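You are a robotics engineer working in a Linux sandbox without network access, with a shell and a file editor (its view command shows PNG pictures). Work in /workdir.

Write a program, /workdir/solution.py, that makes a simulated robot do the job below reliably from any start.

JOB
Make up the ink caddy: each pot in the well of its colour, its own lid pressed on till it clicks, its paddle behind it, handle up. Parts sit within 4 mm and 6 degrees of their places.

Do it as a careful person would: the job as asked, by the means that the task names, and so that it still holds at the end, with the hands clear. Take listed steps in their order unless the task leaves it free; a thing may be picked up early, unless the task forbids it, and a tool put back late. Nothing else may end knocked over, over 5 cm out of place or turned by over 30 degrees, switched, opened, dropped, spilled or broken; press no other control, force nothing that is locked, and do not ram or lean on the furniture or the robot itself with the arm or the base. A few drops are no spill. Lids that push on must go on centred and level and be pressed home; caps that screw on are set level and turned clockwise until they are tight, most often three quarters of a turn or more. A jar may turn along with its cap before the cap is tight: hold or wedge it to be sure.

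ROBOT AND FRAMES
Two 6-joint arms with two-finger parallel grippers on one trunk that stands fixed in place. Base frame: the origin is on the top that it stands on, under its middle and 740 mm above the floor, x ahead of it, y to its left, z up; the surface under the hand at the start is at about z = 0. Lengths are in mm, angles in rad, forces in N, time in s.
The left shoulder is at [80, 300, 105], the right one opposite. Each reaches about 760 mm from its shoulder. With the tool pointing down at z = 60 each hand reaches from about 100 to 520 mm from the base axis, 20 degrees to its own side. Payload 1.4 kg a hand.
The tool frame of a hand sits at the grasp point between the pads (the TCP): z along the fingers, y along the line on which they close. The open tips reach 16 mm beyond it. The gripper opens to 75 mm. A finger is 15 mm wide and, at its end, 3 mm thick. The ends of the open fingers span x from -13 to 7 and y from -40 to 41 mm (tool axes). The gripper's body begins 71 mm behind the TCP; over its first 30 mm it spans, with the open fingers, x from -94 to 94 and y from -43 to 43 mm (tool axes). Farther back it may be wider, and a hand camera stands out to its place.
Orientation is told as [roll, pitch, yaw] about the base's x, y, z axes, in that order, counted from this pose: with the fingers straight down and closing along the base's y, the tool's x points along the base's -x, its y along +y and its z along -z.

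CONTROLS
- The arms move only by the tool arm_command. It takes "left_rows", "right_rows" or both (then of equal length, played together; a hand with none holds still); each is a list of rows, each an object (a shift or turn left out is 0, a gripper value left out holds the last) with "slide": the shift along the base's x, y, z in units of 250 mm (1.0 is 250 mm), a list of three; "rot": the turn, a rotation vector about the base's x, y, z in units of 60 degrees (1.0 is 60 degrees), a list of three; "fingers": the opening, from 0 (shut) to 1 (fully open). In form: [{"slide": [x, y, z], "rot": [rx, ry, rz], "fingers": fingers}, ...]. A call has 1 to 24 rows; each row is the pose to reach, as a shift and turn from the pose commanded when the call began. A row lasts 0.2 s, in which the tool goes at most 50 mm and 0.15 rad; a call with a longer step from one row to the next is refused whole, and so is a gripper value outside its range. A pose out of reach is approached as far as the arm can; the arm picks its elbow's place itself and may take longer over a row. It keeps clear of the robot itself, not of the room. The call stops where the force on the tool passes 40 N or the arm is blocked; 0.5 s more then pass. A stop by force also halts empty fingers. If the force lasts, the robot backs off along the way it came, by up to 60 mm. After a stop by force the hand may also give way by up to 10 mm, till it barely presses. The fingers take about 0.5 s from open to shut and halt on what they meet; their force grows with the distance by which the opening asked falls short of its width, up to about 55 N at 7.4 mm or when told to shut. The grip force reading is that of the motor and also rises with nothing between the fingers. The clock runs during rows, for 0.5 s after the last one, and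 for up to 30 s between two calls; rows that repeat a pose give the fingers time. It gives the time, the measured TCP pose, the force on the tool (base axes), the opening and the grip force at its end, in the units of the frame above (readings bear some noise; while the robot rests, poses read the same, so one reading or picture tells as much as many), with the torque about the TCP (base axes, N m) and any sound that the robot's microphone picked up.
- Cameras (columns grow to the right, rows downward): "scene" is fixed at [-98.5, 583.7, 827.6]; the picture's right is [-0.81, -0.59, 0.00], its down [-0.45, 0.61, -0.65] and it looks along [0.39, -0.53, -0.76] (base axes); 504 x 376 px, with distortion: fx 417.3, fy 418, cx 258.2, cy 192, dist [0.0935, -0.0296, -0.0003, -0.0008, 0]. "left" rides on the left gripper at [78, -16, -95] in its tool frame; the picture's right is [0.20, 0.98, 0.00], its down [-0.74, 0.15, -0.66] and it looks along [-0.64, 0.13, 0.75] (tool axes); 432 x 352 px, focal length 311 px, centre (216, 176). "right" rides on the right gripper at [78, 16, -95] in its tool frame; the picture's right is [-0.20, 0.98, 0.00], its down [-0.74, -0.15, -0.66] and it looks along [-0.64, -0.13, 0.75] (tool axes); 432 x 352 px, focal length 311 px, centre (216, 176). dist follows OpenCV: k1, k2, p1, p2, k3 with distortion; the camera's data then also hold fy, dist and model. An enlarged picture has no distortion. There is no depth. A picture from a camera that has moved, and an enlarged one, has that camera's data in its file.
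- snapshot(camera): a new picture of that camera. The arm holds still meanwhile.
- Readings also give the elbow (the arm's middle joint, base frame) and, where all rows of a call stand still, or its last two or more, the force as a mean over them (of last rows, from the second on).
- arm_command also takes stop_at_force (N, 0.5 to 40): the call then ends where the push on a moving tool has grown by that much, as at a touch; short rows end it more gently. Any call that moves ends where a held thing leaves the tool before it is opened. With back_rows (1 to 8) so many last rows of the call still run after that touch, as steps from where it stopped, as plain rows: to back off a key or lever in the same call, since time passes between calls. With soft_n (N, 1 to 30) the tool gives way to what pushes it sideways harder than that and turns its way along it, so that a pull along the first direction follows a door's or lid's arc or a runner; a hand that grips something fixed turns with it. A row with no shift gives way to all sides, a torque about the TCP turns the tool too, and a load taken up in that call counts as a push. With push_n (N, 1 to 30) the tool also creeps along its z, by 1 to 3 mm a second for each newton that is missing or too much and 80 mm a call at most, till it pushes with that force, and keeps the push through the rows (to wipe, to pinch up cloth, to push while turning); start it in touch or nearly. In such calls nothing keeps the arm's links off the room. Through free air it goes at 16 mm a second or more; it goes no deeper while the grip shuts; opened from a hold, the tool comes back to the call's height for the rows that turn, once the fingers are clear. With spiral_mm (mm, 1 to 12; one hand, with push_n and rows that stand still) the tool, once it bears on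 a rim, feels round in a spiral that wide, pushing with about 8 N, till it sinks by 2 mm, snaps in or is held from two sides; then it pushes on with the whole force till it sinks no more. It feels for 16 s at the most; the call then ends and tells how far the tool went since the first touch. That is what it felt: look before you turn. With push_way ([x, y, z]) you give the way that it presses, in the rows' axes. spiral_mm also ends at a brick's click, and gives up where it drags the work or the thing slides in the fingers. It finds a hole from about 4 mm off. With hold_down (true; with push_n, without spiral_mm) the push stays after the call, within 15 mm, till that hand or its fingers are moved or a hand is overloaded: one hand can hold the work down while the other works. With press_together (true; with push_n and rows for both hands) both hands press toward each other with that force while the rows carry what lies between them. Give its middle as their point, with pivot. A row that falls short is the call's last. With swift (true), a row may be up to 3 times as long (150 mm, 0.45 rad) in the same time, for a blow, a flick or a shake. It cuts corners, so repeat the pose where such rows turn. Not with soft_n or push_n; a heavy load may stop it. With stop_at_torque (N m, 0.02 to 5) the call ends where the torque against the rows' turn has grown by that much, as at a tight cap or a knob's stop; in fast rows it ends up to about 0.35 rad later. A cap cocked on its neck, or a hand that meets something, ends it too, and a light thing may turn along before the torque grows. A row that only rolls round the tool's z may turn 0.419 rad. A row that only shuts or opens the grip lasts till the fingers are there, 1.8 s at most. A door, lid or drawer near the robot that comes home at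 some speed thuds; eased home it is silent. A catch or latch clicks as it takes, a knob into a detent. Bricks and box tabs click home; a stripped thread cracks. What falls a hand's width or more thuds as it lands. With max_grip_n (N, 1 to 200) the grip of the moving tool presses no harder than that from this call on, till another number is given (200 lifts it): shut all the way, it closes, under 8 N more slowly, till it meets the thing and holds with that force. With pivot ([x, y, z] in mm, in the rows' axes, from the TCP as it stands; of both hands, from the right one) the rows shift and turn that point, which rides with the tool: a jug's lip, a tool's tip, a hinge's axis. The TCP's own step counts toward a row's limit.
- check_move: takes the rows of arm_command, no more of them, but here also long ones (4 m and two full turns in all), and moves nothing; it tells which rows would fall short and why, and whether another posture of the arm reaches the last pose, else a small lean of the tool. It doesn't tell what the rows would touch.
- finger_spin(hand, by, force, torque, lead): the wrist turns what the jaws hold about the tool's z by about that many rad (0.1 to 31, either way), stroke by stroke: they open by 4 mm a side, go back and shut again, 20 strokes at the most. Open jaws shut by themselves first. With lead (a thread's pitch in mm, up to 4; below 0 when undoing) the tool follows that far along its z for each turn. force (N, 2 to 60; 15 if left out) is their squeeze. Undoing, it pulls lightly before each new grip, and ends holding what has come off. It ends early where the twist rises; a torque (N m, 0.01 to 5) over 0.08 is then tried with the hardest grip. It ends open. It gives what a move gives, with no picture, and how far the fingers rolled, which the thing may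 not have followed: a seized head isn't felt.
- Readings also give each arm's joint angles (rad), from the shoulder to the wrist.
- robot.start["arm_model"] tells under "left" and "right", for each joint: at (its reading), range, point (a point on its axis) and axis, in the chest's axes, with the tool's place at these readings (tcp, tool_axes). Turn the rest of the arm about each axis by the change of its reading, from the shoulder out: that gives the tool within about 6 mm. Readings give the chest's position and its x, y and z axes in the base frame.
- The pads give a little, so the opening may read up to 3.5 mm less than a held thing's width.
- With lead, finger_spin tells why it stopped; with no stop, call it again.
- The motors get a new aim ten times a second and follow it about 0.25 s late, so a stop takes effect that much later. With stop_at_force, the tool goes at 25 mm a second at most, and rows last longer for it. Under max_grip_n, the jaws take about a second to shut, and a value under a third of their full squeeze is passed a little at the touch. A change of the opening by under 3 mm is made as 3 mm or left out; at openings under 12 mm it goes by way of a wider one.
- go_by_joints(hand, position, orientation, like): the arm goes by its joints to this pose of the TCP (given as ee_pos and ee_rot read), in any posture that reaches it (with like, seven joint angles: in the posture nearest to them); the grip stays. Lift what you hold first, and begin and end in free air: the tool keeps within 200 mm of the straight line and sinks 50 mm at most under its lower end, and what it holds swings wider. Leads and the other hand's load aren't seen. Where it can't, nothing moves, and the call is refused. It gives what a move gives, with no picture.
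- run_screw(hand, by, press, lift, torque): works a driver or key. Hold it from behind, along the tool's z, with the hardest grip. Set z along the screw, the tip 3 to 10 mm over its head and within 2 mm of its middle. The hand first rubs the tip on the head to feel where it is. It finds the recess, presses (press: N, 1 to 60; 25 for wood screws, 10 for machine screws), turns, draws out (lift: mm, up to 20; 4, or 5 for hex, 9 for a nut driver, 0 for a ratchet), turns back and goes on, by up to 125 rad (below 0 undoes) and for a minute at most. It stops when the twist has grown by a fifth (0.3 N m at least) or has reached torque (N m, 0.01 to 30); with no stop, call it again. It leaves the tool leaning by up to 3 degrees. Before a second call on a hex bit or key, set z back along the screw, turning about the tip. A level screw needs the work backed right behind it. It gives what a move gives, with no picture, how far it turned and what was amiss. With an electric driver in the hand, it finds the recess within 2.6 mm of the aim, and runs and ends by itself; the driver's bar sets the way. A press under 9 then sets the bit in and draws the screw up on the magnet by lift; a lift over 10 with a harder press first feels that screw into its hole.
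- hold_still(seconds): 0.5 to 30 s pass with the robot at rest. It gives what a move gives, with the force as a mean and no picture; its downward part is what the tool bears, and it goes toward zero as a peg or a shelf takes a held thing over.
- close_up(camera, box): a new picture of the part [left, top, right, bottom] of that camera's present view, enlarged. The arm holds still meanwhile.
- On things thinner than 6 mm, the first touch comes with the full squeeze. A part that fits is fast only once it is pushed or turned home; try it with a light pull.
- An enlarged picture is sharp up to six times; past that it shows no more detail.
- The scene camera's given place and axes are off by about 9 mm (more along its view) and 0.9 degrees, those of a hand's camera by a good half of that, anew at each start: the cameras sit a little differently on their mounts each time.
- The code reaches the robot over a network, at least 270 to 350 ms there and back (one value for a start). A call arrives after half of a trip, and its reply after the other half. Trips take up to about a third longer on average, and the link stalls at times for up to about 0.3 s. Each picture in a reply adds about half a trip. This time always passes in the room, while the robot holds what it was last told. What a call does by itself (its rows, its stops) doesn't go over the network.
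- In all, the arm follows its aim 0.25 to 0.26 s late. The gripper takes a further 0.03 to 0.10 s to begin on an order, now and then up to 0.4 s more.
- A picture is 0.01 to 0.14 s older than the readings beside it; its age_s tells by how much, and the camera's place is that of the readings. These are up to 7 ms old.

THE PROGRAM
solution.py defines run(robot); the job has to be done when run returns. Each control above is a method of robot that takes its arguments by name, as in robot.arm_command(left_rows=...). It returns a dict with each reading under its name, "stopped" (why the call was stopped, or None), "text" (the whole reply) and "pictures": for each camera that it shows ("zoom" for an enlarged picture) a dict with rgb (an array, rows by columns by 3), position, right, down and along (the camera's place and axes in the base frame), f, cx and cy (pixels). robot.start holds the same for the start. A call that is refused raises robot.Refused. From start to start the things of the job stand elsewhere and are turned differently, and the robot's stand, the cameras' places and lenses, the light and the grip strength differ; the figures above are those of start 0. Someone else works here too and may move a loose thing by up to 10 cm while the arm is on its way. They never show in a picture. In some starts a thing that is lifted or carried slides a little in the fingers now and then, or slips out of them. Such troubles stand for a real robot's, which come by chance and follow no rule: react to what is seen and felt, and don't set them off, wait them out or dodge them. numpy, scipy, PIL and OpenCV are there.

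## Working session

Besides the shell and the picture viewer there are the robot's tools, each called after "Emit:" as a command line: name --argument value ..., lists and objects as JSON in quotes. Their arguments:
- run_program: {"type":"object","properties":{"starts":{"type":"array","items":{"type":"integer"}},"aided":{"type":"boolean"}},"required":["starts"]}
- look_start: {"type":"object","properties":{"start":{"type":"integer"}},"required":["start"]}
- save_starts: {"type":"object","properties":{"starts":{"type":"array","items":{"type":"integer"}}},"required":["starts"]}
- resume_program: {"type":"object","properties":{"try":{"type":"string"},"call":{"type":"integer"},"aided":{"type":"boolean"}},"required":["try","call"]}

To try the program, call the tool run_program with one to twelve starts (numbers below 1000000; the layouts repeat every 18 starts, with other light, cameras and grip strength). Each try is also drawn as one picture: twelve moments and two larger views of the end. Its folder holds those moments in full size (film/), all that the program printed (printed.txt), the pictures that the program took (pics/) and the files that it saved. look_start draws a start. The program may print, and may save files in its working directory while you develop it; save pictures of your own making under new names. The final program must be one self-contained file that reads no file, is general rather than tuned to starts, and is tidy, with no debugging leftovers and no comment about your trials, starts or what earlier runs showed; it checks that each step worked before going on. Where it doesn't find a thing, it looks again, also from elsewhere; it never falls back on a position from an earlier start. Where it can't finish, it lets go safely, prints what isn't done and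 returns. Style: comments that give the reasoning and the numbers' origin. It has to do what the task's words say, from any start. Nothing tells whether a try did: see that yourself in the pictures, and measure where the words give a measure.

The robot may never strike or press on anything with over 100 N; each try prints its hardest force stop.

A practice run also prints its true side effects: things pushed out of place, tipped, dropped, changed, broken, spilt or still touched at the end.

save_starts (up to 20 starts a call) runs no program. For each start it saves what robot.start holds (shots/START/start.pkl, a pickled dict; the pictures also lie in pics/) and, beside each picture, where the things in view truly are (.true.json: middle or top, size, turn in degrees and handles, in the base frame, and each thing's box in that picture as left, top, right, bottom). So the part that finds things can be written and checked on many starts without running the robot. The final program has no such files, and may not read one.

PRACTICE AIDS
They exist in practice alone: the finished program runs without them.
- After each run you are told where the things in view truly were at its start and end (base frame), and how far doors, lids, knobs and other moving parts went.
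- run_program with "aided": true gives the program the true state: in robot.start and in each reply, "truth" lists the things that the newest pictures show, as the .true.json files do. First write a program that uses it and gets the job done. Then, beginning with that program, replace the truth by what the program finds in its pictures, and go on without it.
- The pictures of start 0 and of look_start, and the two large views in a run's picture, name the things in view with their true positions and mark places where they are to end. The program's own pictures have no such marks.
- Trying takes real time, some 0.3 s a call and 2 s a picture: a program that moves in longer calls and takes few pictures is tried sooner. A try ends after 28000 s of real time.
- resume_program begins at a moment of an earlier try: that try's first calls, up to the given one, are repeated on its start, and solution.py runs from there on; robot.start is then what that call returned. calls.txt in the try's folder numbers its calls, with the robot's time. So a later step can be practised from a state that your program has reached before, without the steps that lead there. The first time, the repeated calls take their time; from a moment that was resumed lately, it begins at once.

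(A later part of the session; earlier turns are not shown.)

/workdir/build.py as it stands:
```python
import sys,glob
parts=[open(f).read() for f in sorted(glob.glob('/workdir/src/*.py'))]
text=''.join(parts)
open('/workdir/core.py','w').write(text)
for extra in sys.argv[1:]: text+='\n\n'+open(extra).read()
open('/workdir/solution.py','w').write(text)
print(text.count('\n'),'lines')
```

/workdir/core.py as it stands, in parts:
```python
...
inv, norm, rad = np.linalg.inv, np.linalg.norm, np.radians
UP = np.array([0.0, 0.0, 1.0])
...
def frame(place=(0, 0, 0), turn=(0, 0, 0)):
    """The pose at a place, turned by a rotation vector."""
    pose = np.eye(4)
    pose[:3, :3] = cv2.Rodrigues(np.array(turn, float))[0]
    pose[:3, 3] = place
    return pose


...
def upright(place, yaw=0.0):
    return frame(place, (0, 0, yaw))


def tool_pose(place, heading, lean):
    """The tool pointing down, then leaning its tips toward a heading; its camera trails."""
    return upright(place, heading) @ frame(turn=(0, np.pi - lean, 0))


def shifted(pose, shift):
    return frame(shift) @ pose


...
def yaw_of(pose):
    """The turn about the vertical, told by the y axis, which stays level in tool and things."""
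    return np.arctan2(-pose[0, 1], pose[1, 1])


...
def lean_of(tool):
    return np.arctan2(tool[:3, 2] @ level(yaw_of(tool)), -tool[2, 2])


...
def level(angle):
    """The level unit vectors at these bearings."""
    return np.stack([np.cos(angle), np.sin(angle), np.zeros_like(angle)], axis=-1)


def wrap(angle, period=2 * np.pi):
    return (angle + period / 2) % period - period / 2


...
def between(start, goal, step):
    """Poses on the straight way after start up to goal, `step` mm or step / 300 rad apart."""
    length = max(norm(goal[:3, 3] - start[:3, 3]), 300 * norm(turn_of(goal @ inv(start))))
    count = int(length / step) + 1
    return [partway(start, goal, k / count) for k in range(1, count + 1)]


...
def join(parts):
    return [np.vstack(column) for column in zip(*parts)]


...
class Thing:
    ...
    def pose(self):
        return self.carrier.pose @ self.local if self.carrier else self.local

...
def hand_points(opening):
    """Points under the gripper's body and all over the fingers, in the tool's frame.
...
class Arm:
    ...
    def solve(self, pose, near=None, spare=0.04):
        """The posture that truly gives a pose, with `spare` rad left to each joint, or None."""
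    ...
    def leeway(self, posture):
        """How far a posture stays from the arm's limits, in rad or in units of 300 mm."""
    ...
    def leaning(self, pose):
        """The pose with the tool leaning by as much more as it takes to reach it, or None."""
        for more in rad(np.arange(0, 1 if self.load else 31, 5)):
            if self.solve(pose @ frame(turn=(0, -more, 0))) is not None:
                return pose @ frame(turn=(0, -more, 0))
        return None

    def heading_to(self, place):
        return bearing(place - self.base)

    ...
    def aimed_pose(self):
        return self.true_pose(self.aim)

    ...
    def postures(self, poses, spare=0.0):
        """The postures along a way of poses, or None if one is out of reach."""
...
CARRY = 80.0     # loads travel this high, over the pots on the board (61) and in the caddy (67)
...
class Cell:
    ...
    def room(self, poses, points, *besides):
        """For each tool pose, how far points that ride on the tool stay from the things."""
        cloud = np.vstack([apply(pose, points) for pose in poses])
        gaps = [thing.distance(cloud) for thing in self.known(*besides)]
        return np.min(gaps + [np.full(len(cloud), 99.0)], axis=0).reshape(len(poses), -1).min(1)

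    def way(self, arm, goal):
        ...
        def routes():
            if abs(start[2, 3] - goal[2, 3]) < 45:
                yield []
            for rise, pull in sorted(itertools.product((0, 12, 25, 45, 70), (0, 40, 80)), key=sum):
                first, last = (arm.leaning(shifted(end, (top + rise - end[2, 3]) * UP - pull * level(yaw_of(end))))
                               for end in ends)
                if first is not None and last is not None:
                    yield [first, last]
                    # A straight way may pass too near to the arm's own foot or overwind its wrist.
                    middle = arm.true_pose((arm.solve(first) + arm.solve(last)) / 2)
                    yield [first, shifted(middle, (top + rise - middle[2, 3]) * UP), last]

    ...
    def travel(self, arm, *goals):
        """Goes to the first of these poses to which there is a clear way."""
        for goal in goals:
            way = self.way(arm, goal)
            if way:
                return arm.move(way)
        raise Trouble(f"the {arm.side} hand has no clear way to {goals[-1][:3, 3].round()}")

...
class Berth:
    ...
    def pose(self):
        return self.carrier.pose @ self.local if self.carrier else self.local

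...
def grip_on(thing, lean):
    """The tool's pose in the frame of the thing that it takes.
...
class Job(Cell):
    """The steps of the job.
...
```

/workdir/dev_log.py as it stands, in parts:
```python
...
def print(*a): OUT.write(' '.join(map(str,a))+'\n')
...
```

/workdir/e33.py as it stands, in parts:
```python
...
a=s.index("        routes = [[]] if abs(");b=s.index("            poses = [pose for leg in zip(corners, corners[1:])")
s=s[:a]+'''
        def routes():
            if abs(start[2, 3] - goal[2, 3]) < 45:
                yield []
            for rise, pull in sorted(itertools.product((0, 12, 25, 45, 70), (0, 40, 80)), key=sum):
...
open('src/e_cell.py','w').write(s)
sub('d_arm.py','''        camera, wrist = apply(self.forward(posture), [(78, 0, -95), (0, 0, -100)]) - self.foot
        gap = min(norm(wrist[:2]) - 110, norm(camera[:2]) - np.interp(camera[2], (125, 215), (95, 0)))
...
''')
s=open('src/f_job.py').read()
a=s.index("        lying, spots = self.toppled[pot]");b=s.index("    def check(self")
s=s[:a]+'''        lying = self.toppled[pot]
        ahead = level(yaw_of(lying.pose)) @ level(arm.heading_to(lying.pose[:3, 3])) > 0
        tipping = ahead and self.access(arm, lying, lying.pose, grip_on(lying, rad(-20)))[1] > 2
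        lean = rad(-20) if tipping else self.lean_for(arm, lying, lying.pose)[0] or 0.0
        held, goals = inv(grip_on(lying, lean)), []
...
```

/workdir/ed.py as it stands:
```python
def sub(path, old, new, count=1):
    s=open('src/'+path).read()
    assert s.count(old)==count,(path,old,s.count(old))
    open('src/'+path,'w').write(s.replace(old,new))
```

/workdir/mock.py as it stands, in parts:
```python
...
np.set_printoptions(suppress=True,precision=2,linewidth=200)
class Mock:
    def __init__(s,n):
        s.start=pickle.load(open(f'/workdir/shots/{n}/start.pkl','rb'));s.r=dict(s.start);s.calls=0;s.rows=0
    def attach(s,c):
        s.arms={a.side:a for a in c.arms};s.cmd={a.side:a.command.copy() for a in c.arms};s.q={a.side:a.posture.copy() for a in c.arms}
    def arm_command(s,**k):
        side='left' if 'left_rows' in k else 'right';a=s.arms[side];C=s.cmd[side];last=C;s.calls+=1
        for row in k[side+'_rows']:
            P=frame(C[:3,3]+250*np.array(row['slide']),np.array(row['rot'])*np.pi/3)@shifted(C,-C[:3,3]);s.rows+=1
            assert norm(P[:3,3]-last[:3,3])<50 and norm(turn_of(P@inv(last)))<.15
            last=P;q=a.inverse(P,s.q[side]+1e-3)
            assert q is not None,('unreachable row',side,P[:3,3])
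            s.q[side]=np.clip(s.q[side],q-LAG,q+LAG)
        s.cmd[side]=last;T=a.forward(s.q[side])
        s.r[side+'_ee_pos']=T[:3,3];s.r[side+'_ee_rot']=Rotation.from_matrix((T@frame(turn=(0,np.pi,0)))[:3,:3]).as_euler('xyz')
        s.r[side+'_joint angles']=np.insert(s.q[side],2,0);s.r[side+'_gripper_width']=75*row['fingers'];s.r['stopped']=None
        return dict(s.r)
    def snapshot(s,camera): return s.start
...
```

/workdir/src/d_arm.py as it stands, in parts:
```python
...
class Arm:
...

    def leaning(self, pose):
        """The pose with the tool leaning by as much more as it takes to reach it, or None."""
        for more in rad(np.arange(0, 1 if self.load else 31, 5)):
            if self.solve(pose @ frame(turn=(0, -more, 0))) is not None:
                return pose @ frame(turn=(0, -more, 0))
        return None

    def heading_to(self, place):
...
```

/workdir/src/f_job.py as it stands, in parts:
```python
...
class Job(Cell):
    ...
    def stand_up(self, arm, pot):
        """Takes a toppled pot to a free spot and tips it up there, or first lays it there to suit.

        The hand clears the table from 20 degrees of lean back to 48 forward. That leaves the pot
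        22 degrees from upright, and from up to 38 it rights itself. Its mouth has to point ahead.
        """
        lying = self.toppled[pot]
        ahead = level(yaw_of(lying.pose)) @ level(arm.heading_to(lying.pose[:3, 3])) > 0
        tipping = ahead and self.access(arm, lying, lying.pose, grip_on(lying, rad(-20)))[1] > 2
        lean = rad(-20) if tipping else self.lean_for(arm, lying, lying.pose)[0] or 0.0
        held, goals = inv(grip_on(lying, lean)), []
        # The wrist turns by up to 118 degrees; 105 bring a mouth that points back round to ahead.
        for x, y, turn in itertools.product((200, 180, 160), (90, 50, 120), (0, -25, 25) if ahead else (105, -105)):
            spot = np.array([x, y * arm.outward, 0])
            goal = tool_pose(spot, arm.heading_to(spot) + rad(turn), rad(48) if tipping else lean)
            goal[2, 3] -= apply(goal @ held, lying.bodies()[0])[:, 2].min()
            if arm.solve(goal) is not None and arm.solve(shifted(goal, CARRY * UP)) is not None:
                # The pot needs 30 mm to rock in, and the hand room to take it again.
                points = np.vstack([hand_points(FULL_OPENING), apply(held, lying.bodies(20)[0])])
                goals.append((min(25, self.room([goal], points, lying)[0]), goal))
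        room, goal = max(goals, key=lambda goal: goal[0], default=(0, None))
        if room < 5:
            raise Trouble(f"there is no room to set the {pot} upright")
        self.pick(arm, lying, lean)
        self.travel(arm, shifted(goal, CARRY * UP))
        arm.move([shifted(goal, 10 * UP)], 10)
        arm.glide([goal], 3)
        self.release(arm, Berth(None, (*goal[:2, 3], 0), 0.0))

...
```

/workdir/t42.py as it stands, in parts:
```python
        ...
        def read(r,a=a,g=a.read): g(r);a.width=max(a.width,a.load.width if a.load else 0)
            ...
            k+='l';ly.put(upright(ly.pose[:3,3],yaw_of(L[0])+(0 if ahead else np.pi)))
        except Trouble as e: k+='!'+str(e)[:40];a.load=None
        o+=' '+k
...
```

```bash
cd /workdir && cat > t43.py <<'E'
from mock import *
r=Mock(2);c=Job(r);r.attach(c);a=c.left
print(np.degrees(a.limits).round(), np.degrees(a.rest).round())
ly=c.toppled[c.pots[0]]
for spot in ((200,90),(180,50),(160,120),(300,300),(380,400),(240,120)):
  spot=np.array([*spot,0.]);print(spot,'reach',norm(spot-a.base).round())
  for lean in (-20,-15,-10,48,55):
    row=[]
    for turn in (0,30,45,60,75,90,-30,-45,-60,-75,-90):
      o=''
      for z in (0,CARRY if lean<0 else 60):
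        P=upright(spot+z*UP,a.heading_to(spot)+rad(turn))@grip_on(ly,rad(lean))
        q=a.solve(P,spare=-1)
        o+=' None' if q is None else f' {a.leeway(q):.2f}'
      row.append(o)
    print(lean,' |'.join(row))
E
python3 t43.py
```

```text
Traceback (most recent call last):
  File "/workdir/t43.py", line 2, in <module>
    r=Mock(2);c=Job(r);r.attach(c);a=c.left
                ~~~^^^
  File "/workdir/core.py", line 1259, in __init__
    self.failures, self.clicked, self.setbacks = (Trouble, robot.Refused), set(), collections.Counter()
                                                           ^^^^^^^^^^^^^
AttributeError: 'Mock' object has no attribute 'Refused'
```

```bash
cd /workdir && sed -i 's/^class Mock:/class Mock:\n    Refused=ValueError/' mock.py && python3 t43.py
```

```text
[[-148.  173.]
 [ -88.  118.]
 [   2.  175.]
 [ -88.   88.]
 [   2.  178.]
 [-118.  118.]] [ 1. 25. 76. 80. 90.  1.]
[200.  90.   0.] reach 252.0
-20  0.25 None | 0.27 -0.00 | 0.26 0.04 | 0.27 0.11 | 0.31 0.18 | 0.30 0.26 | 0.29 -0.00 | 0.22 0.04 | 0.13 0.11 | 0.08 0.08 | 0.08 0.09
-15  0.33 0.03 | 0.25 0.07 | 0.23 0.10 | 0.24 0.15 | 0.28 0.21 | 0.26 0.26 | 0.33 0.07 | 0.22 0.10 | 0.14 0.14 | 0.09 0.09 | 0.10 0.10
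-10  0.36 0.11 | 0.24 0.14 | 0.21 0.16 | 0.21 0.20 | 0.25 0.24 | 0.23 0.23 | 0.32 0.14 | 0.22 0.16 | 0.15 0.14 | 0.10 0.10 | 0.12 0.12
48  0.09 0.09 | 0.18 0.18 | 0.08 0.09 | 0.04 0.05 | 0.07 0.07 | None None | 0.21 0.20 | 0.31 0.31 | 0.38 0.38 | 0.24 0.24 | None None
55  0.09 0.09 | 0.17 0.18 | 0.09 0.09 | 0.05 0.05 | 0.08 0.08 | None None | 0.21 0.20 | 0.30 0.30 | 0.38 0.38 | 0.08 0.08 | None None
[180.  50.   0.] reach 277.0
-20  0.19 None | 0.16 None | 0.15 0.01 | 0.17 0.08 | 0.20 0.17 | 0.19 0.19 | 0.22 None | 0.14 0.01 | 0.04 0.04 | -0.03 -0.03 | -0.02 -0.02
-15  0.25 -0.01 | 0.14 0.03 | 0.12 0.08 | 0.13 0.13 | 0.17 0.17 | 0.16 0.16 | 0.23 0.03 | 0.14 0.08 | 0.04 0.04 | -0.02 -0.02 | -0.01 -0.01
-10  0.26 0.08 | 0.13 0.11 | 0.10 0.10 | 0.11 0.10 | 0.14 0.14 | 0.13 0.13 | 0.24 0.11 | 0.14 0.14 | 0.05 0.05 | -0.00 -0.00 | 0.01 0.01
48  0.18 0.17 | 0.08 0.09 | -0.02 -0.02 | -0.06 -0.06 | -0.04 -0.04 | None None | 0.26 0.26 | 0.28 0.28 | 0.31 0.31 | 0.30 0.30 | None None
55  0.16 0.17 | 0.08 0.08 | -0.02 -0.01 | -0.06 -0.06 | -0.03 -0.03 | None None | 0.28 0.28 | 0.32 0.32 | 0.36 0.36 | 0.15 0.15 | None None
[160. 120.   0.] reach 206.0
-20  0.28 0.02 | 0.24 0.05 | 0.21 0.08 | 0.19 0.13 | 0.20 0.18 | 0.24 0.23 | 0.15 0.05 | 0.06 0.06 | 0.01 0.01 | 0.03 0.03 | 0.03 0.03
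-15  0.28 0.08 | 0.24 0.11 | 0.19 0.13 | 0.17 0.16 | 0.17 0.17 | 0.21 0.21 | 0.15 0.11 | 0.06 0.06 | 0.02 0.02 | 0.04 0.05 | 0.04 0.05
-10  0.23 0.15 | 0.24 0.16 | 0.18 0.18 | 0.15 0.15 | 0.14 0.14 | 0.18 0.18 | 0.15 0.15 | 0.07 0.07 | 0.04 0.04 | 0.06 0.06 | 0.06 0.06
48  -0.06 -0.07 | 0.07 0.07 | 0.14 0.14 | 0.04 0.04 | -0.02 -0.02 | None None | 0.07 0.07 | 0.17 0.17 | 0.24 0.24 | 0.11 0.11 | None None
55  -0.07 -0.07 | 0.07 0.07 | 0.14 0.14 | 0.04 0.04 | None None | None None | 0.07 0.07 | 0.16 0.15 | 0.24 0.23 | None None | None None
[300. 300.   0.] reach 240.0
-20  0.27 None | 0.31 0.01 | 0.36 0.06 | 0.42 0.11 | 0.48 0.18 | 0.45 0.25 | 0.31 0.01 | 0.36 0.06 | 0.42 0.11 | 0.48 0.18 | 0.45 0.25
-15  0.35 0.05 | 0.38 0.08 | 0.42 0.11 | 0.47 0.16 | 0.47 0.21 | 0.45 0.26 | 0.38 0.08 | 0.42 0.11 | 0.47 0.16 | 0.47 0.21 | 0.45 0.26
-10  0.34 0.13 | 0.37 0.15 | 0.41 0.17 | 0.46 0.20 | 0.46 0.24 | 0.44 0.27 | 0.37 0.15 | 0.41 0.17 | 0.46 0.20 | 0.46 0.24 | 0.44 0.27
48  0.05 0.05 | 0.17 0.17 | 0.28 0.27 | 0.35 0.34 | 0.21 0.21 | None None | 0.17 0.17 | 0.28 0.27 | 0.35 0.34 | 0.21 0.21 | None None
55  0.05 0.04 | 0.17 0.16 | 0.26 0.26 | 0.34 0.34 | 0.05 0.05 | None None | 0.17 0.16 | 0.26 0.26 | 0.34 0.34 | 0.05 0.05 | None None
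[380. 400.   0.] reach 335.0
-20  0.02 None | 0.09 None | 0.17 None | 0.27 None | 0.39 0.10 | 0.52 0.23 | 0.09 None | 0.17 None | 0.27 None | 0.39 0.10 | 0.52 0.23
-15  0.14 None | 0.20 None | 0.26 None | 0.34 0.05 | 0.43 0.14 | 0.54 0.24 | 0.20 None | 0.26 None | 0.34 0.05 | 0.43 0.14 | 0.54 0.24
-10  0.26 None | 0.30 0.00 | 0.34 0.05 | 0.40 0.11 | 0.47 0.18 | 0.55 0.25 | 0.30 0.00 | 0.34 0.05 | 0.40 0.11 | 0.47 0.18 | 0.55 0.25
48  0.37 0.37 | 0.47 0.46 | 0.56 0.56 | 0.65 0.65 | 0.40 0.36 | 0.05 0.05 | 0.47 0.46 | 0.56 0.56 | 0.65 0.65 | 0.40 0.36 | 0.05 0.05
55  0.32 0.37 | 0.46 0.46 | 0.56 0.56 | 0.59 0.59 | 0.29 0.29 | None None | 0.46 0.46 | 0.56 0.56 | 0.59 0.59 | 0.29 0.29 | None None
[240. 120.   0.] reach 254.0
-20  0.24 None | 0.29 -0.01 | 0.34 0.04 | 0.41 0.10 | 0.47 0.18 | 0.44 0.26 | 0.29 -0.01 | 0.34 0.04 | 0.33 0.10 | 0.26 0.18 | 0.24 0.24
-15  0.33 0.03 | 0.36 0.06 | 0.40 0.10 | 0.42 0.15 | 0.44 0.21 | 0.41 0.27 | 0.36 0.06 | 0.41 0.10 | 0.33 0.15 | 0.27 0.21 | 0.25 0.25
-10  0.39 0.11 | 0.38 0.13 | 0.37 0.16 | 0.39 0.20 | 0.41 0.24 | 0.38 0.28 | 0.42 0.13 | 0.43 0.16 | 0.34 0.20 | 0.28 0.24 | 0.27 0.27
48  0.10 0.10 | 0.21 0.21 | 0.22 0.22 | 0.22 0.22 | 0.24 0.24 | None None | 0.21 0.21 | 0.32 0.32 | 0.39 0.39 | 0.25 0.25 | None None
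55  0.10 0.09 | 0.21 0.21 | 0.22 0.22 | 0.22 0.22 | 0.09 0.09 | None None | 0.21 0.21 | 0.31 0.31 | 0.39 0.38 | 0.09 0.09 | None None
```

```bash
cd /workdir && python3 - <<'E'
from ed import sub
sub('f_job.py','''        # The wrist turns by up to 118 degrees; 105 bring a mouth that points back round to ahead.
        for x, y, turn in itertools.product((200, 180, 160), (90, 50, 120), (0, -25, 25) if ahead else (105, -105)):
''','''        # Leaning back takes a turn of 60 degrees or more off the arm's line, so the pot is laid like
        # that. The wrist turns by up to 118, and 105 bring a mouth that points back round to 75.
        turns = (0, -25, 25, -45) if tipping else (65, -65) if ahead else (105, -105)
        for x, y, turn in itertools.product((200, 180, 160), (90, 50, 120), turns):
''')
E
python3 build.py; cat > t44.py <<'E'
import sys
src=open('t42.py').read().replace("except Trouble as e: k+=","except Trouble as e: dbg(c,a,e);k+=")
def dbg(c,a,e):
    if 'clear way' not in str(e): return
    print(e,'aim',np.degrees(a.aim).round(),'leeway',a.leeway(a.aim),'pose',a.aimed_pose[:3,3],np.degrees([yaw_of(a.aimed_pose),lean_of(a.aimed_pose)]).round())
    start=a.aimed_pose;place=np.array([210,380,150]);goal=tool_pose(place,a.heading_to(place),rad(10))
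    for rise,pull in ((0,0),(25,0),(0,40)):
        f,l=(a.leaning(shifted(e,(150+rise-e[2,3])*UP-pull*level(yaw_of(e)))) for e in (start,goal))
        print(rise,pull,f is None,l is None, f is not None and (np.degrees(lean_of(f)).round(),np.degrees(a.solve(f)).round()))
        if f is None: continue
        for corners in ([start,f,l,goal],):
            poses=[p for leg in zip(corners,corners[1:]) for p in between(*leg,10)]
            print(' room',c.room(poses,hand_points(a.width)).min(),a.postures(poses[::2]) is not None, [round(a.leeway(q),2) for q in a.postures(poses[::2],-9) or []])
exec(src)
E
time python3 t44.py 2 4
```

```text
1629 lines
the left hand has no clear way to [210. 380. 150.] aim [  52.    0.  114.   72.   69. -111.] leeway 0.12198477289171983 pose [199.85  90.19  74.36] [-161.   22.]
0 0 True False False
25 0 True False False
0 40 True True False
the left hand has no clear way to [210. 380. 150.] aim [  57.   -3.  117.   69.   76. -105.] leeway 0.2289929296127855 pose [199.86  90.22  74.11] [-161.   14.]
0 0 True False False
25 0 True False False
0 40 True True False
2 blu lT lT !the left hand has no clear way to [210.  lT lT lT | yel lT T lT lT lT lT | red lT lT !the left hand has no clear way to [210.  lT lT lT | whi lT lT lT lT lT lT | bla lT lT lT lT lT lT
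the left hand has no clear way to [210. 380. 150.] aim [ 61.   0. 114.  72. 111. 111.] leeway 0.09428212381522097 pose [199.88  90.22  74.36] [49. 22.]
0 0 True False False
25 0 True False False
0 40 True True False
the left hand has no clear way to [210. 380. 150.] aim [ 58.  -1. 115.  70. 107. 108.] leeway 0.10132976213765697 pose [199.87  90.22  74.28] [49. 18.]
0 0 True False False
25 0 True False False
0 40 True True False
4 blu lT lT lT !the left hand has no clear way to [210.  lT lT | yel lT T lT lT lT lT | red lT lT lT lT lT lT | whi lT lT lT !the left hand has no clear way to [210.  T lT | bla lT lT lT lT lT lT
real	1m43.655s
user	1m56.073s
sys	0m0.454s
```

```bash
cd /workdir && python3 - <<'E'
from ed import sub
sub('d_arm.py','''        """The pose with the tool leaning by as much more as it takes to reach it, or None."""
        for more in rad(np.arange(0, 1 if self.load else 31, 5)):
            if self.solve(pose @ frame(turn=(0, -more, 0))) is not None:
                return pose @ frame(turn=(0, -more, 0))
        return None
''','''        """The pose, leaning more or turned toward the arm's line if it takes that to reach it; or None."""
        place, steps = pose[:3, 3], rad(np.arange(5, 31, 5))
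        off = wrap(self.heading_to(place) - yaw_of(pose))
        poses = [pose] + [pose @ frame(turn=(0, -more, 0)) for more in steps if not self.load]
        poses += [upright(place, np.sign(off) * more) @ shifted(pose, -place) for more in steps if more < abs(off)]
        return next((pose for pose in poses if self.solve(pose) is not None), None)
''')
E
sed -i 's/def leaning(self, pose)/def eased(self, pose)/; s/arm\.leaning(/arm.eased(/g' src/*.py; sed -i 's/a\.leaning(/a.eased(/g' mock*.py t42.py t44.py; grep -n "leaning" src/*.py dev*.py | head; python3 build.py; (python3 t44.py 2 4 > /tmp/a.txt &  python3 t44.py 7 11 > /tmp/b.txt; wait); cat /tmp/a.txt /tmp/b.txt
```

```text
src/a_geom.py:43:    """The tool pointing down, then leaning its tips toward a heading; its camera trails."""
src/b_things.py:227:    """Its blade is the lower half, and wide along y. The handle's bulk allows for its leaning."""
src/d_arm.py:137:        """The pose, leaning more or turned toward the arm's line if it takes that to reach it; or None."""
dev3.py:3:    for x in job.arms: x.move([x.leaning(shifted(x.pose,30*UP))])
dev_survey.py:6:        for a in c.arms: a.move(a.leaning(shifted(a.pose,30*UP)))
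1630 lines
2 blu lT lT lT lT lT lT | yel lT T lT lT lT lT | red lT lT lT lT lT lT | whi lT lT lT lT lT lT | bla lT lT lT lT lT lT
4 blu lT lT lT lT lT lT | yel lT T lT lT lT lT | red lT lT lT lT lT lT | whi lT lT lT lT T lT | bla lT lT lT lT lT lT
7 blu lT lT lT lT lT lT | yel lT lT lT lT lT lT | red lT lT lT lT lT lT | whi lT lT lT lT lT lT | bla lT lT lT lT T lT
11 blu lT lT lT lT lT lT | yel lT lT lT lT lT lT | red lT lT lT lT lT lT | whi lT lT lT lT lT lT | bla lT lT lT lT lT lT
```

```bash
cd /workdir && python3 build.py dev_log.py dev7.py && cat dev_log.py && cat summ.py && (timeout 500 python3 mock2.py 4 7 2 > /tmp/m2.txt 2>&1 &) 
```

```text
1751 lines
import pickle,time,os,traceback,sys
OUT=open('log.txt','w',buffering=1)
def print(*a): OUT.write(' '.join(map(str,a))+'\n')
from PIL import Image
np.set_printoptions(suppress=True,precision=1,linewidth=200)
CAP=1200
class Spy:
    def __init__(s,robot): s.r=robot;s.start=robot.start;s.Refused=robot.Refused;s.n=0;s.keys=None;s.loud=False
    def __getattr__(s,name):
        def call(**k):
            if s.n>=CAP: raise SystemError('call cap')
            r=getattr(s.r,name)(**k);s.n+=1;s.last=r
            if name=='arm_command':
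                s.keys=s.keys or set(r)
                extra={x:r[x] for x in r if x not in s.keys and 'allow a turn' not in x and 'mean force' not in x}
                side='left' if 'left_rows' in k else 'right'
                if r['stopped'] or extra: print(f'  #{s.n} stopped',r['stopped'],extra)
                if s.loud: print(f'  #{s.n}',side,'pos',np.array(r[side+'_ee_pos']),'F',np.array(r[side+'_wrist_force']),'w',r[side+'_gripper_width'],r[side+'_gripper_force'])
                odd=[l for l in r['text'].split('\n') if not l.startswith(('left_','right_','t:','chest')) and 'allow a turn' not in l]
                if odd and s.odd!=odd: print(f'  #{s.n} text',odd)
                s.odd=odd
            return r
        return call
    odd=None
SPY=[None];SHOTS=[];FITS=[]
def pose_txt(P): return f"{P[:3,3]} tilt {np.degrees(turn_of(inv(upright(0,yaw_of(P)))@P))[:2]} yaw {np.degrees(yaw_of(P)):.1f}"
def spy_on(cls,name,after):
    old=getattr(cls,name)
    def new(self,*a,**k):
        out=old(self,*a,**k);after(self,out,*a);return out
    setattr(cls,name,new)
def _fit(self,fit,thing,view,*a):
    self.lastfit=fit
    if not SHOTS or SHOTS[-1][0] is not view.rgb: flush();SHOTS.append([view.rgb,view,{},SPY[0].n])
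    old=SHOTS[-1][2].get(str(thing))
    if fit.good or not old or not old[0].good: SHOTS[-1][2][str(thing)]=(fit,thing.edges(apply(inv(fit.pose),view.eye))[0])
def flush():
    while SHOTS:
        rgb,view,fits,n=SHOTS.pop();im=cv2.resize((255*rgb**.8*(.7+.3*view.open[...,None])).astype('uint8'),None,fx=2,fy=2,interpolation=cv2.INTER_CUBIC)
        for name,(fit,pts) in fits.items():
            for u in view.pixels(apply(fit.pose,pts))*2: cv2.circle(im,tuple(np.clip(u,-9,9999).astype(int)),1,(0,255,0) if fit.good else (255,0,255),-1)
        cv2.putText(im,str(n),(5,22),0,.8,(255,255,0),2);os.makedirs('ov',exist_ok=True);Image.fromarray(im).save(f'ov/{n:03d}.jpg',quality=85)
def ftxt(f): return f"[{f.count} {f.share:.2f} r{f.resemblance:.2f} v{f.visible:.2f}]"
spy_on(Cell,'fit',_fit)
spy_on(Cell,'calibrate',lambda s,m,a:print('calib',a.side,m,np.degrees(a.offsets),a.mount[:3,3],'z',a.stance[2,3].round(1),pose_txt(s.caddy.pose),'#',SPY[0].n))
spy_on(Cell,'hunt',lambda s,left,things,a:print('hunt #',SPY[0].n,'missing',[str(t) for t in left],[f'{t} {t.pose[:3,3]} {t.floor:.0f}' for t in things if t.local is not None]))
spy_on(Job,'route',lambda s,o,t,b:print(f'== {t} #{SPY[0].n}',o[0].side,round(np.degrees(o[1])),'direct' if o[2] is b else 'RELAY',o[2].pose[:3,3]))
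def _load(s,o,a,v,e):
    SHOTS[-1][2][str(a.load)]=(o,a.load.edges(apply(inv(o.pose),v.eye))[0]);o.good=True
    print(f'  load #{SPY[0].n}',ftxt(o),'in hand',a.load.local[:3,3],pose_txt(a.load.pose))
spy_on(Job,'sight_load',_load)
spy_on(Cell,'locate_caddy',lambda s,o,v,*e:print(f'  caddy',o,ftxt(s.lastfit),pose_txt(s.caddy.pose)))
spy_on(Job,'sight',lambda s,o,a,b:print(f'  miss',(a.load.pose-b.pose)[:3,3],ftxt(s.lastfit) if isinstance(b.carrier,Pot) else ''))
spy_on(Job,'insert',lambda s,o,a,b:print(f'  insert #{SPY[0].n}',o,(a.load.pose-b.pose)[:3,3],'aim',(a.aimed_pose-a.pose)[:3,3],'F',np.array(SPY[0].last[a.side+'_wrist_force'])))
spy_on(Cell,'locate',lambda s,o,t,v:(t.carrier or not o) and t.local is not None and print(f'  locate #{SPY[0].n}',t,o,ftxt(s.lastfit),(t.pose-s.berth(t).pose)[:3,3] if t.carrier else ''))
spy_on(Cell,'locate',lambda s,o,t,v:o and isinstance(t,Toppled) and print(f'  toppled #{SPY[0].n}',t,pose_txt(t.pose),t.floor,ftxt(s.lastfit)))
spy_on(Arm,'grip',lambda s,o,w,*q:print(f'  grip #{SPY[0].n}',w,'->',s.width,o[s.side+'_gripper_force'],'at',s.pose[:3,3]))
_move=Arm.move
def move(s,corners,*a):
    try: return _move(s,corners,*a)
    except Trouble as e:
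        print(f'  held #{SPY[0].n}',(s.pose-corners[-1])[:3,3],'F',np.array(SPY[0].last[s.side+'_wrist_force']),'lean',np.degrees(lean_of(s.pose)).round(),'yaw',np.degrees(yaw_of(s.pose)).round());raise
Arm.move=move
spy_on(Arm,'settle',lambda s,o,g,p,t:print(f'  settle #{SPY[0].n}',apply(s.pose,p)-apply(g,p)))
def save(job,name):
    robots=[a.robot for a in job.arms]
    for a in job.arms: a.robot=None
    job.robot=None;job.lastfit=None
    pickle.dump(state(job),open(name,'wb'))
    for a,r in zip(job.arms,robots): a.robot=r
    job.robot=robots[0]
def state(job):
    th=[job.caddy]+job.parts+list(job.toppled.values());ref=lambda x:None if x is None else ('a',job.arms.index(x)) if x in job.arms else ('t',th.index(x))
    return dict(n=SPY[0].n,things=[{**t.__dict__,'carrier':ref(t.carrier),'parts':None,'berth':None} for t in th],arms=[{**a.__dict__,'load':ref(a.load)} for a in job.arms])
def restore(robot,name):
    S=pickle.load(open(name,'rb'));now=robot.start;robot.start=pickle.load(open(os.path.dirname(name)+'/start.pkl','rb'));job=Job(robot);robot.n=S['n']
    th=[job.caddy]+job.parts+list(job.toppled.values());ref=lambda x:x and (job.arms if x[0]=='a' else th)[x[1]]
    for t,d in zip(th,S['things']): t.__dict__.update(d);t.carrier=ref(d['carrier'])
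    for a,d in zip(job.arms,S['arms']): a.__dict__.update(d);a.load=ref(d['load']);a.robot=robot
    return job
def begin(robot,resume=None):
    SPY[0]=robot=Spy(robot)
    JOB[0]=job=restore(robot,resume) if resume else Job(robot)
    pickle.dump(robot.start,open('start.pkl','wb'))
    return job
def mark(job): save(job,f'at{SPY[0].n}.pkl')
JOB=[None]
def _pic(arm,pic,*a):
    os.makedirs('views',exist_ok=True)
    S=state(JOB[0]);S['arms']=[{**d,'robot':None} for d in S['arms']]
    pickle.dump(dict(S,pic=pic,side=arm.side,truth=SPY[0].last.get('truth')),open(f'views/{SPY[0].n:03d}.pkl','wb'))
spy_on(Arm,'picture',_pic)

def _shows(s,o,c,p):
    if p.shape[:2]==(1,9): print(f'  free #{SPY[0].n}',o,'row',np.degrees(JOB[0].row).round(1),[pose_txt(a.load.pose) for a in JOB[0].arms if a.load])
spy_on(View,'shows',_shows)
import sys,re,glob
for run in sys.argv[1:]:
  for d in sorted(glob.glob('runs/'+run)):
    L=open(d+'/log.txt').read().split('\n');print('##',d[5:]);seg=[]
    for l in L:
        if l.startswith('=='): seg.append([l])
        elif seg: seg[-1].append(l)
    last=None
    for s in seg:
        h=s[0].split();ins=[re.sub(r'\s+',' ',l.split('aim')[0][10:]) for l in s if l.startswith('  insert')]
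        odd=[re.sub(r'the |\[.*?\]','',l)[:60] for l in s[1:] if l and not l.startswith((' ','hunt'))]+[l[:90] for l in s if 'stopped' in l and "'snap'" not in l or l.startswith('hunt') and 'missing []' not in l]
        line=f"{h[1]} {h[2]} {h[3]} {h[4][0]}{h[5]}{'*' if h[6]=='RELAY' else ''} s{sum(l.startswith('  miss') for l in s)} {' '.join(ins)} {'; '.join(dict.fromkeys(odd))}"
        key=re.sub(r'#\d+','',line)
        if key!=last: print(line[:230])
        last=key
```

Emit:
run_program --starts '[40,5,36]'

```text
start 40: the program ran to its end; ended at 1214 s after 506 calls; force stops 0; side effects: none; picture: runs/032_start40/film.png
truly, at the start (base frame, mm): ink caddy middle [372.0, -2.0, 25.0], turned 85.0 degrees; blue ink pot middle [379.0, 324.0, 35.0], turned -114.0 degrees; blue ink paddle middle [396.0, -379.0, 59.0], turned -94.0 degrees; yellow ink pot middle [287.0, 413.0, 35.0], turned -114.0 degrees; yellow ink paddle middle [405.0, -241.0, 59.0], turned -94.0 degrees; red ink pot middle [395.0, 398.0, 35.0], turned -114.0 degrees; red ink paddle middle [398.0, -333.0, 59.0], turned -94.0 degrees; white ink pot middle [334.0, 261.0, 35.0], turned -114.0 degrees; white ink paddle middle [393.0, -424.0, 59.0], turned -94.0 degrees; black ink pot middle [251.0, 331.0, 35.0], turned -114.0 degrees; black ink paddle middle [402.0, -287.0, 59.0], turned -94.0 degrees; blue pot lid middle [313.0, -405.0, 16.0], turned -94.0 degrees; yellow pot lid middle [323.0, -250.0, 16.0], turned -94.0 degrees; red pot lid middle [238.0, -294.0, 16.0], turned -97.0 degrees; white pot lid middle [318.0, -327.0, 16.0], turned -94.0 degrees; black pot lid middle [232.0, -374.0, 16.0], turned 134.0 degrees
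truly, at the end (base frame, mm): ink caddy middle [372.0, -2.0, 25.0], turned 85.0 degrees; blue ink pot middle [376.0, -130.0, 40.0], turned -8.0 degrees; blue ink paddle middle [396.0, -379.0, 59.0], turned -94.0 degrees; yellow ink pot middle [382.0, -67.0, 40.0], turned -47.0 degrees; yellow ink paddle middle [405.0, -241.0, 59.0], turned -94.0 degrees; red ink pot middle [388.0, -2.0, 40.0], turned 79.0 degrees; red ink paddle middle [398.0, -333.0, 59.0], turned -94.0 degrees; white ink pot middle [392.0, 62.0, 40.0], turned 54.0 degrees; white ink paddle middle [393.0, -424.0, 59.0], turned -94.0 degrees; black ink pot middle [398.0, 126.0, 40.0], turned 60.0 degrees; black ink paddle middle [402.0, -287.0, 59.0], turned -94.0 degrees; yellow pot lid middle [323.0, -250.0, 16.0], turned -94.0 degrees; red pot lid middle [238.0, -294.0, 16.0], turned -97.0 degrees; white pot lid middle [318.0, -327.0, 16.0], turned -94.0 degrees; pot board middle [310.0, 354.0, 5.0], turned -114.0 degrees; caddy leaflet middle [588.0, 15.0, 133.0], turned -90.0 degrees

start 5: the program ran to its end; ended at 905 s after 408 calls; force stops 0; side effects: none; picture: runs/032_start5/film.png
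truly, at the start (base frame, mm): ink caddy middle [349.0, 4.0, 25.0], turned -87.0 degrees; blue ink pot middle [395.0, 319.0, 35.0], turned -93.0 degrees; blue ink paddle middle [402.0, -378.0, 59.0], turned -92.0 degrees; yellow ink pot middle [278.0, 371.0, 35.0], turned -93.0 degrees; yellow ink paddle middle [408.0, -240.0, 59.0], turned -92.0 degrees; red ink pot middle [384.0, 395.0, 35.0], turned -93.0 degrees; red ink paddle middle [404.0, -332.0, 59.0], turned -92.0 degrees; white ink pot middle [360.0, 225.0, 35.0], turned 160.0 degrees; white ink paddle middle [401.0, -424.0, 59.0], turned -92.0 degrees; black ink pot middle [289.0, 278.0, 35.0], turned 172.0 degrees; black ink paddle middle [406.0, -286.0, 59.0], turned -92.0 degrees; blue pot lid middle [320.0, -406.0, 16.0], turned -92.0 degrees; yellow pot lid middle [326.0, -250.0, 16.0], turned -92.0 degrees; red pot lid middle [245.0, -285.0, 16.0], turned -92.0 degrees; white pot lid middle [323.0, -328.0, 16.0], turned -92.0 degrees; black pot lid middle [241.0, -365.0, 16.0], turned -92.0 degrees
truly, at the end (base frame, mm): ink caddy middle [349.0, 4.0, 25.0], turned -87.0 degrees; blue ink pot middle [325.0, 132.0, 40.0], turned -16.0 degrees; blue ink paddle middle [402.0, -378.0, 59.0], turned -92.0 degrees; yellow ink pot middle [331.0, 67.0, 40.0], turned -20.0 degrees; red ink pot middle [335.0, 3.0, 40.0], turned 160.0 degrees; red ink paddle middle [404.0, -332.0, 59.0], turned -92.0 degrees; white ink pot middle [337.0, -62.0, 40.0], turned 59.0 degrees; white ink paddle middle [401.0, -424.0, 59.0], turned -92.0 degrees; blue pot lid middle [320.0, -406.0, 16.0], turned -92.0 degrees; yellow pot lid middle [326.0, -250.0, 16.0], turned -92.0 degrees; red pot lid middle [245.0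, -285.0, 16.0], turned -92.0 degrees; white pot lid middle [323.0, -328.0, 16.0], turned -92.0 degrees; black pot lid middle [241.0, -365.0, 16.0], turned -92.0 degrees; pot board middle [320.0, 323.0, 5.0], turned -93.0 degrees; lid board middle [318.0, -328.0, 19.0], turned -92.0 degrees; folded teal t-shirt middle [155.0, -729.0, 52.0], turned -90.0 degrees

start 36: the program ran to its end; ended at 841 s after 397 calls; force stops 0; side effects: none; picture: runs/032_start36/film.png
truly, at the start (base frame, mm): ink caddy middle [354.0, -8.0, 25.0], turned -99.0 degrees; blue ink pot middle [398.0, 354.0, 35.0], turned -106.0 degrees; blue ink paddle middle [412.0, -366.0, 59.0], turned -90.0 degrees; yellow ink pot middle [295.0, 430.0, 35.0], turned -106.0 degrees; yellow ink paddle middle [414.0, -228.0, 59.0], turned -90.0 degrees; red ink pot middle [404.0, 430.0, 35.0], turned -106.0 degrees; red ink paddle middle [411.0, -321.0, 59.0], turned -90.0 degrees; white ink pot middle [363.0, 286.0, 35.0], turned -106.0 degrees; white ink paddle middle [412.0, -412.0, 59.0], turned -90.0 degrees; black ink pot middle [270.0, 344.0, 35.0], turned -106.0 degrees; black ink paddle middle [413.0, -276.0, 59.0], turned -90.0 degrees; blue pot lid middle [330.0, -397.0, 16.0], turned -90.0 degrees; yellow pot lid middle [331.0, -241.0, 16.0], turned -90.0 degrees; red pot lid middle [239.0, -286.0, 16.0], turned -63.0 degrees; white pot lid middle [330.0, -319.0, 16.0], turned -90.0 degrees; black pot lid middle [250.0, -359.0, 16.0], turned -90.0 degrees
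truly, at the end (base frame, mm): ink caddy middle [354.0, -8.0, 25.0], turned -99.0 degrees; blue ink pot middle [359.0, 121.0, 40.0], turned -7.0 degrees; blue ink paddle middle [412.0, -366.0, 59.0], turned -90.0 degrees; yellow ink pot middle [348.0, 58.0, 40.0], turned -175.0 degrees; yellow ink paddle middle [414.0, -228.0, 59.0], turned -90.0 degrees; red ink pot middle [340.0, -6.0, 40.0], turned -60.0 degrees; red ink paddle middle [411.0, -321.0, 59.0], turned -90.0 degrees; white ink pot middle [328.0, -68.0, 40.0], turned 133.0 degrees; white ink paddle middle [412.0, -412.0, 59.0], turned -90.0 degrees; black ink pot middle [317.0, -133.0, 40.0], turned -32.0 degrees; black ink paddle middle [413.0, -274.0, 59.0], turned -90.0 degrees; blue pot lid middle [330.0, -397.0, 16.0], turned -90.0 degrees; yellow pot lid middle [331.0, -241.0, 16.0], turned -90.0 degrees; red pot lid middle [239.0, -286.0, 16.0], turned -63.0 degrees; white pot lid middle [330.0, -319.0, 16.0], turned -90.0 degrees; black pot lid middle [250.0, -359.0, 16.0], turned -90.0 degrees
```

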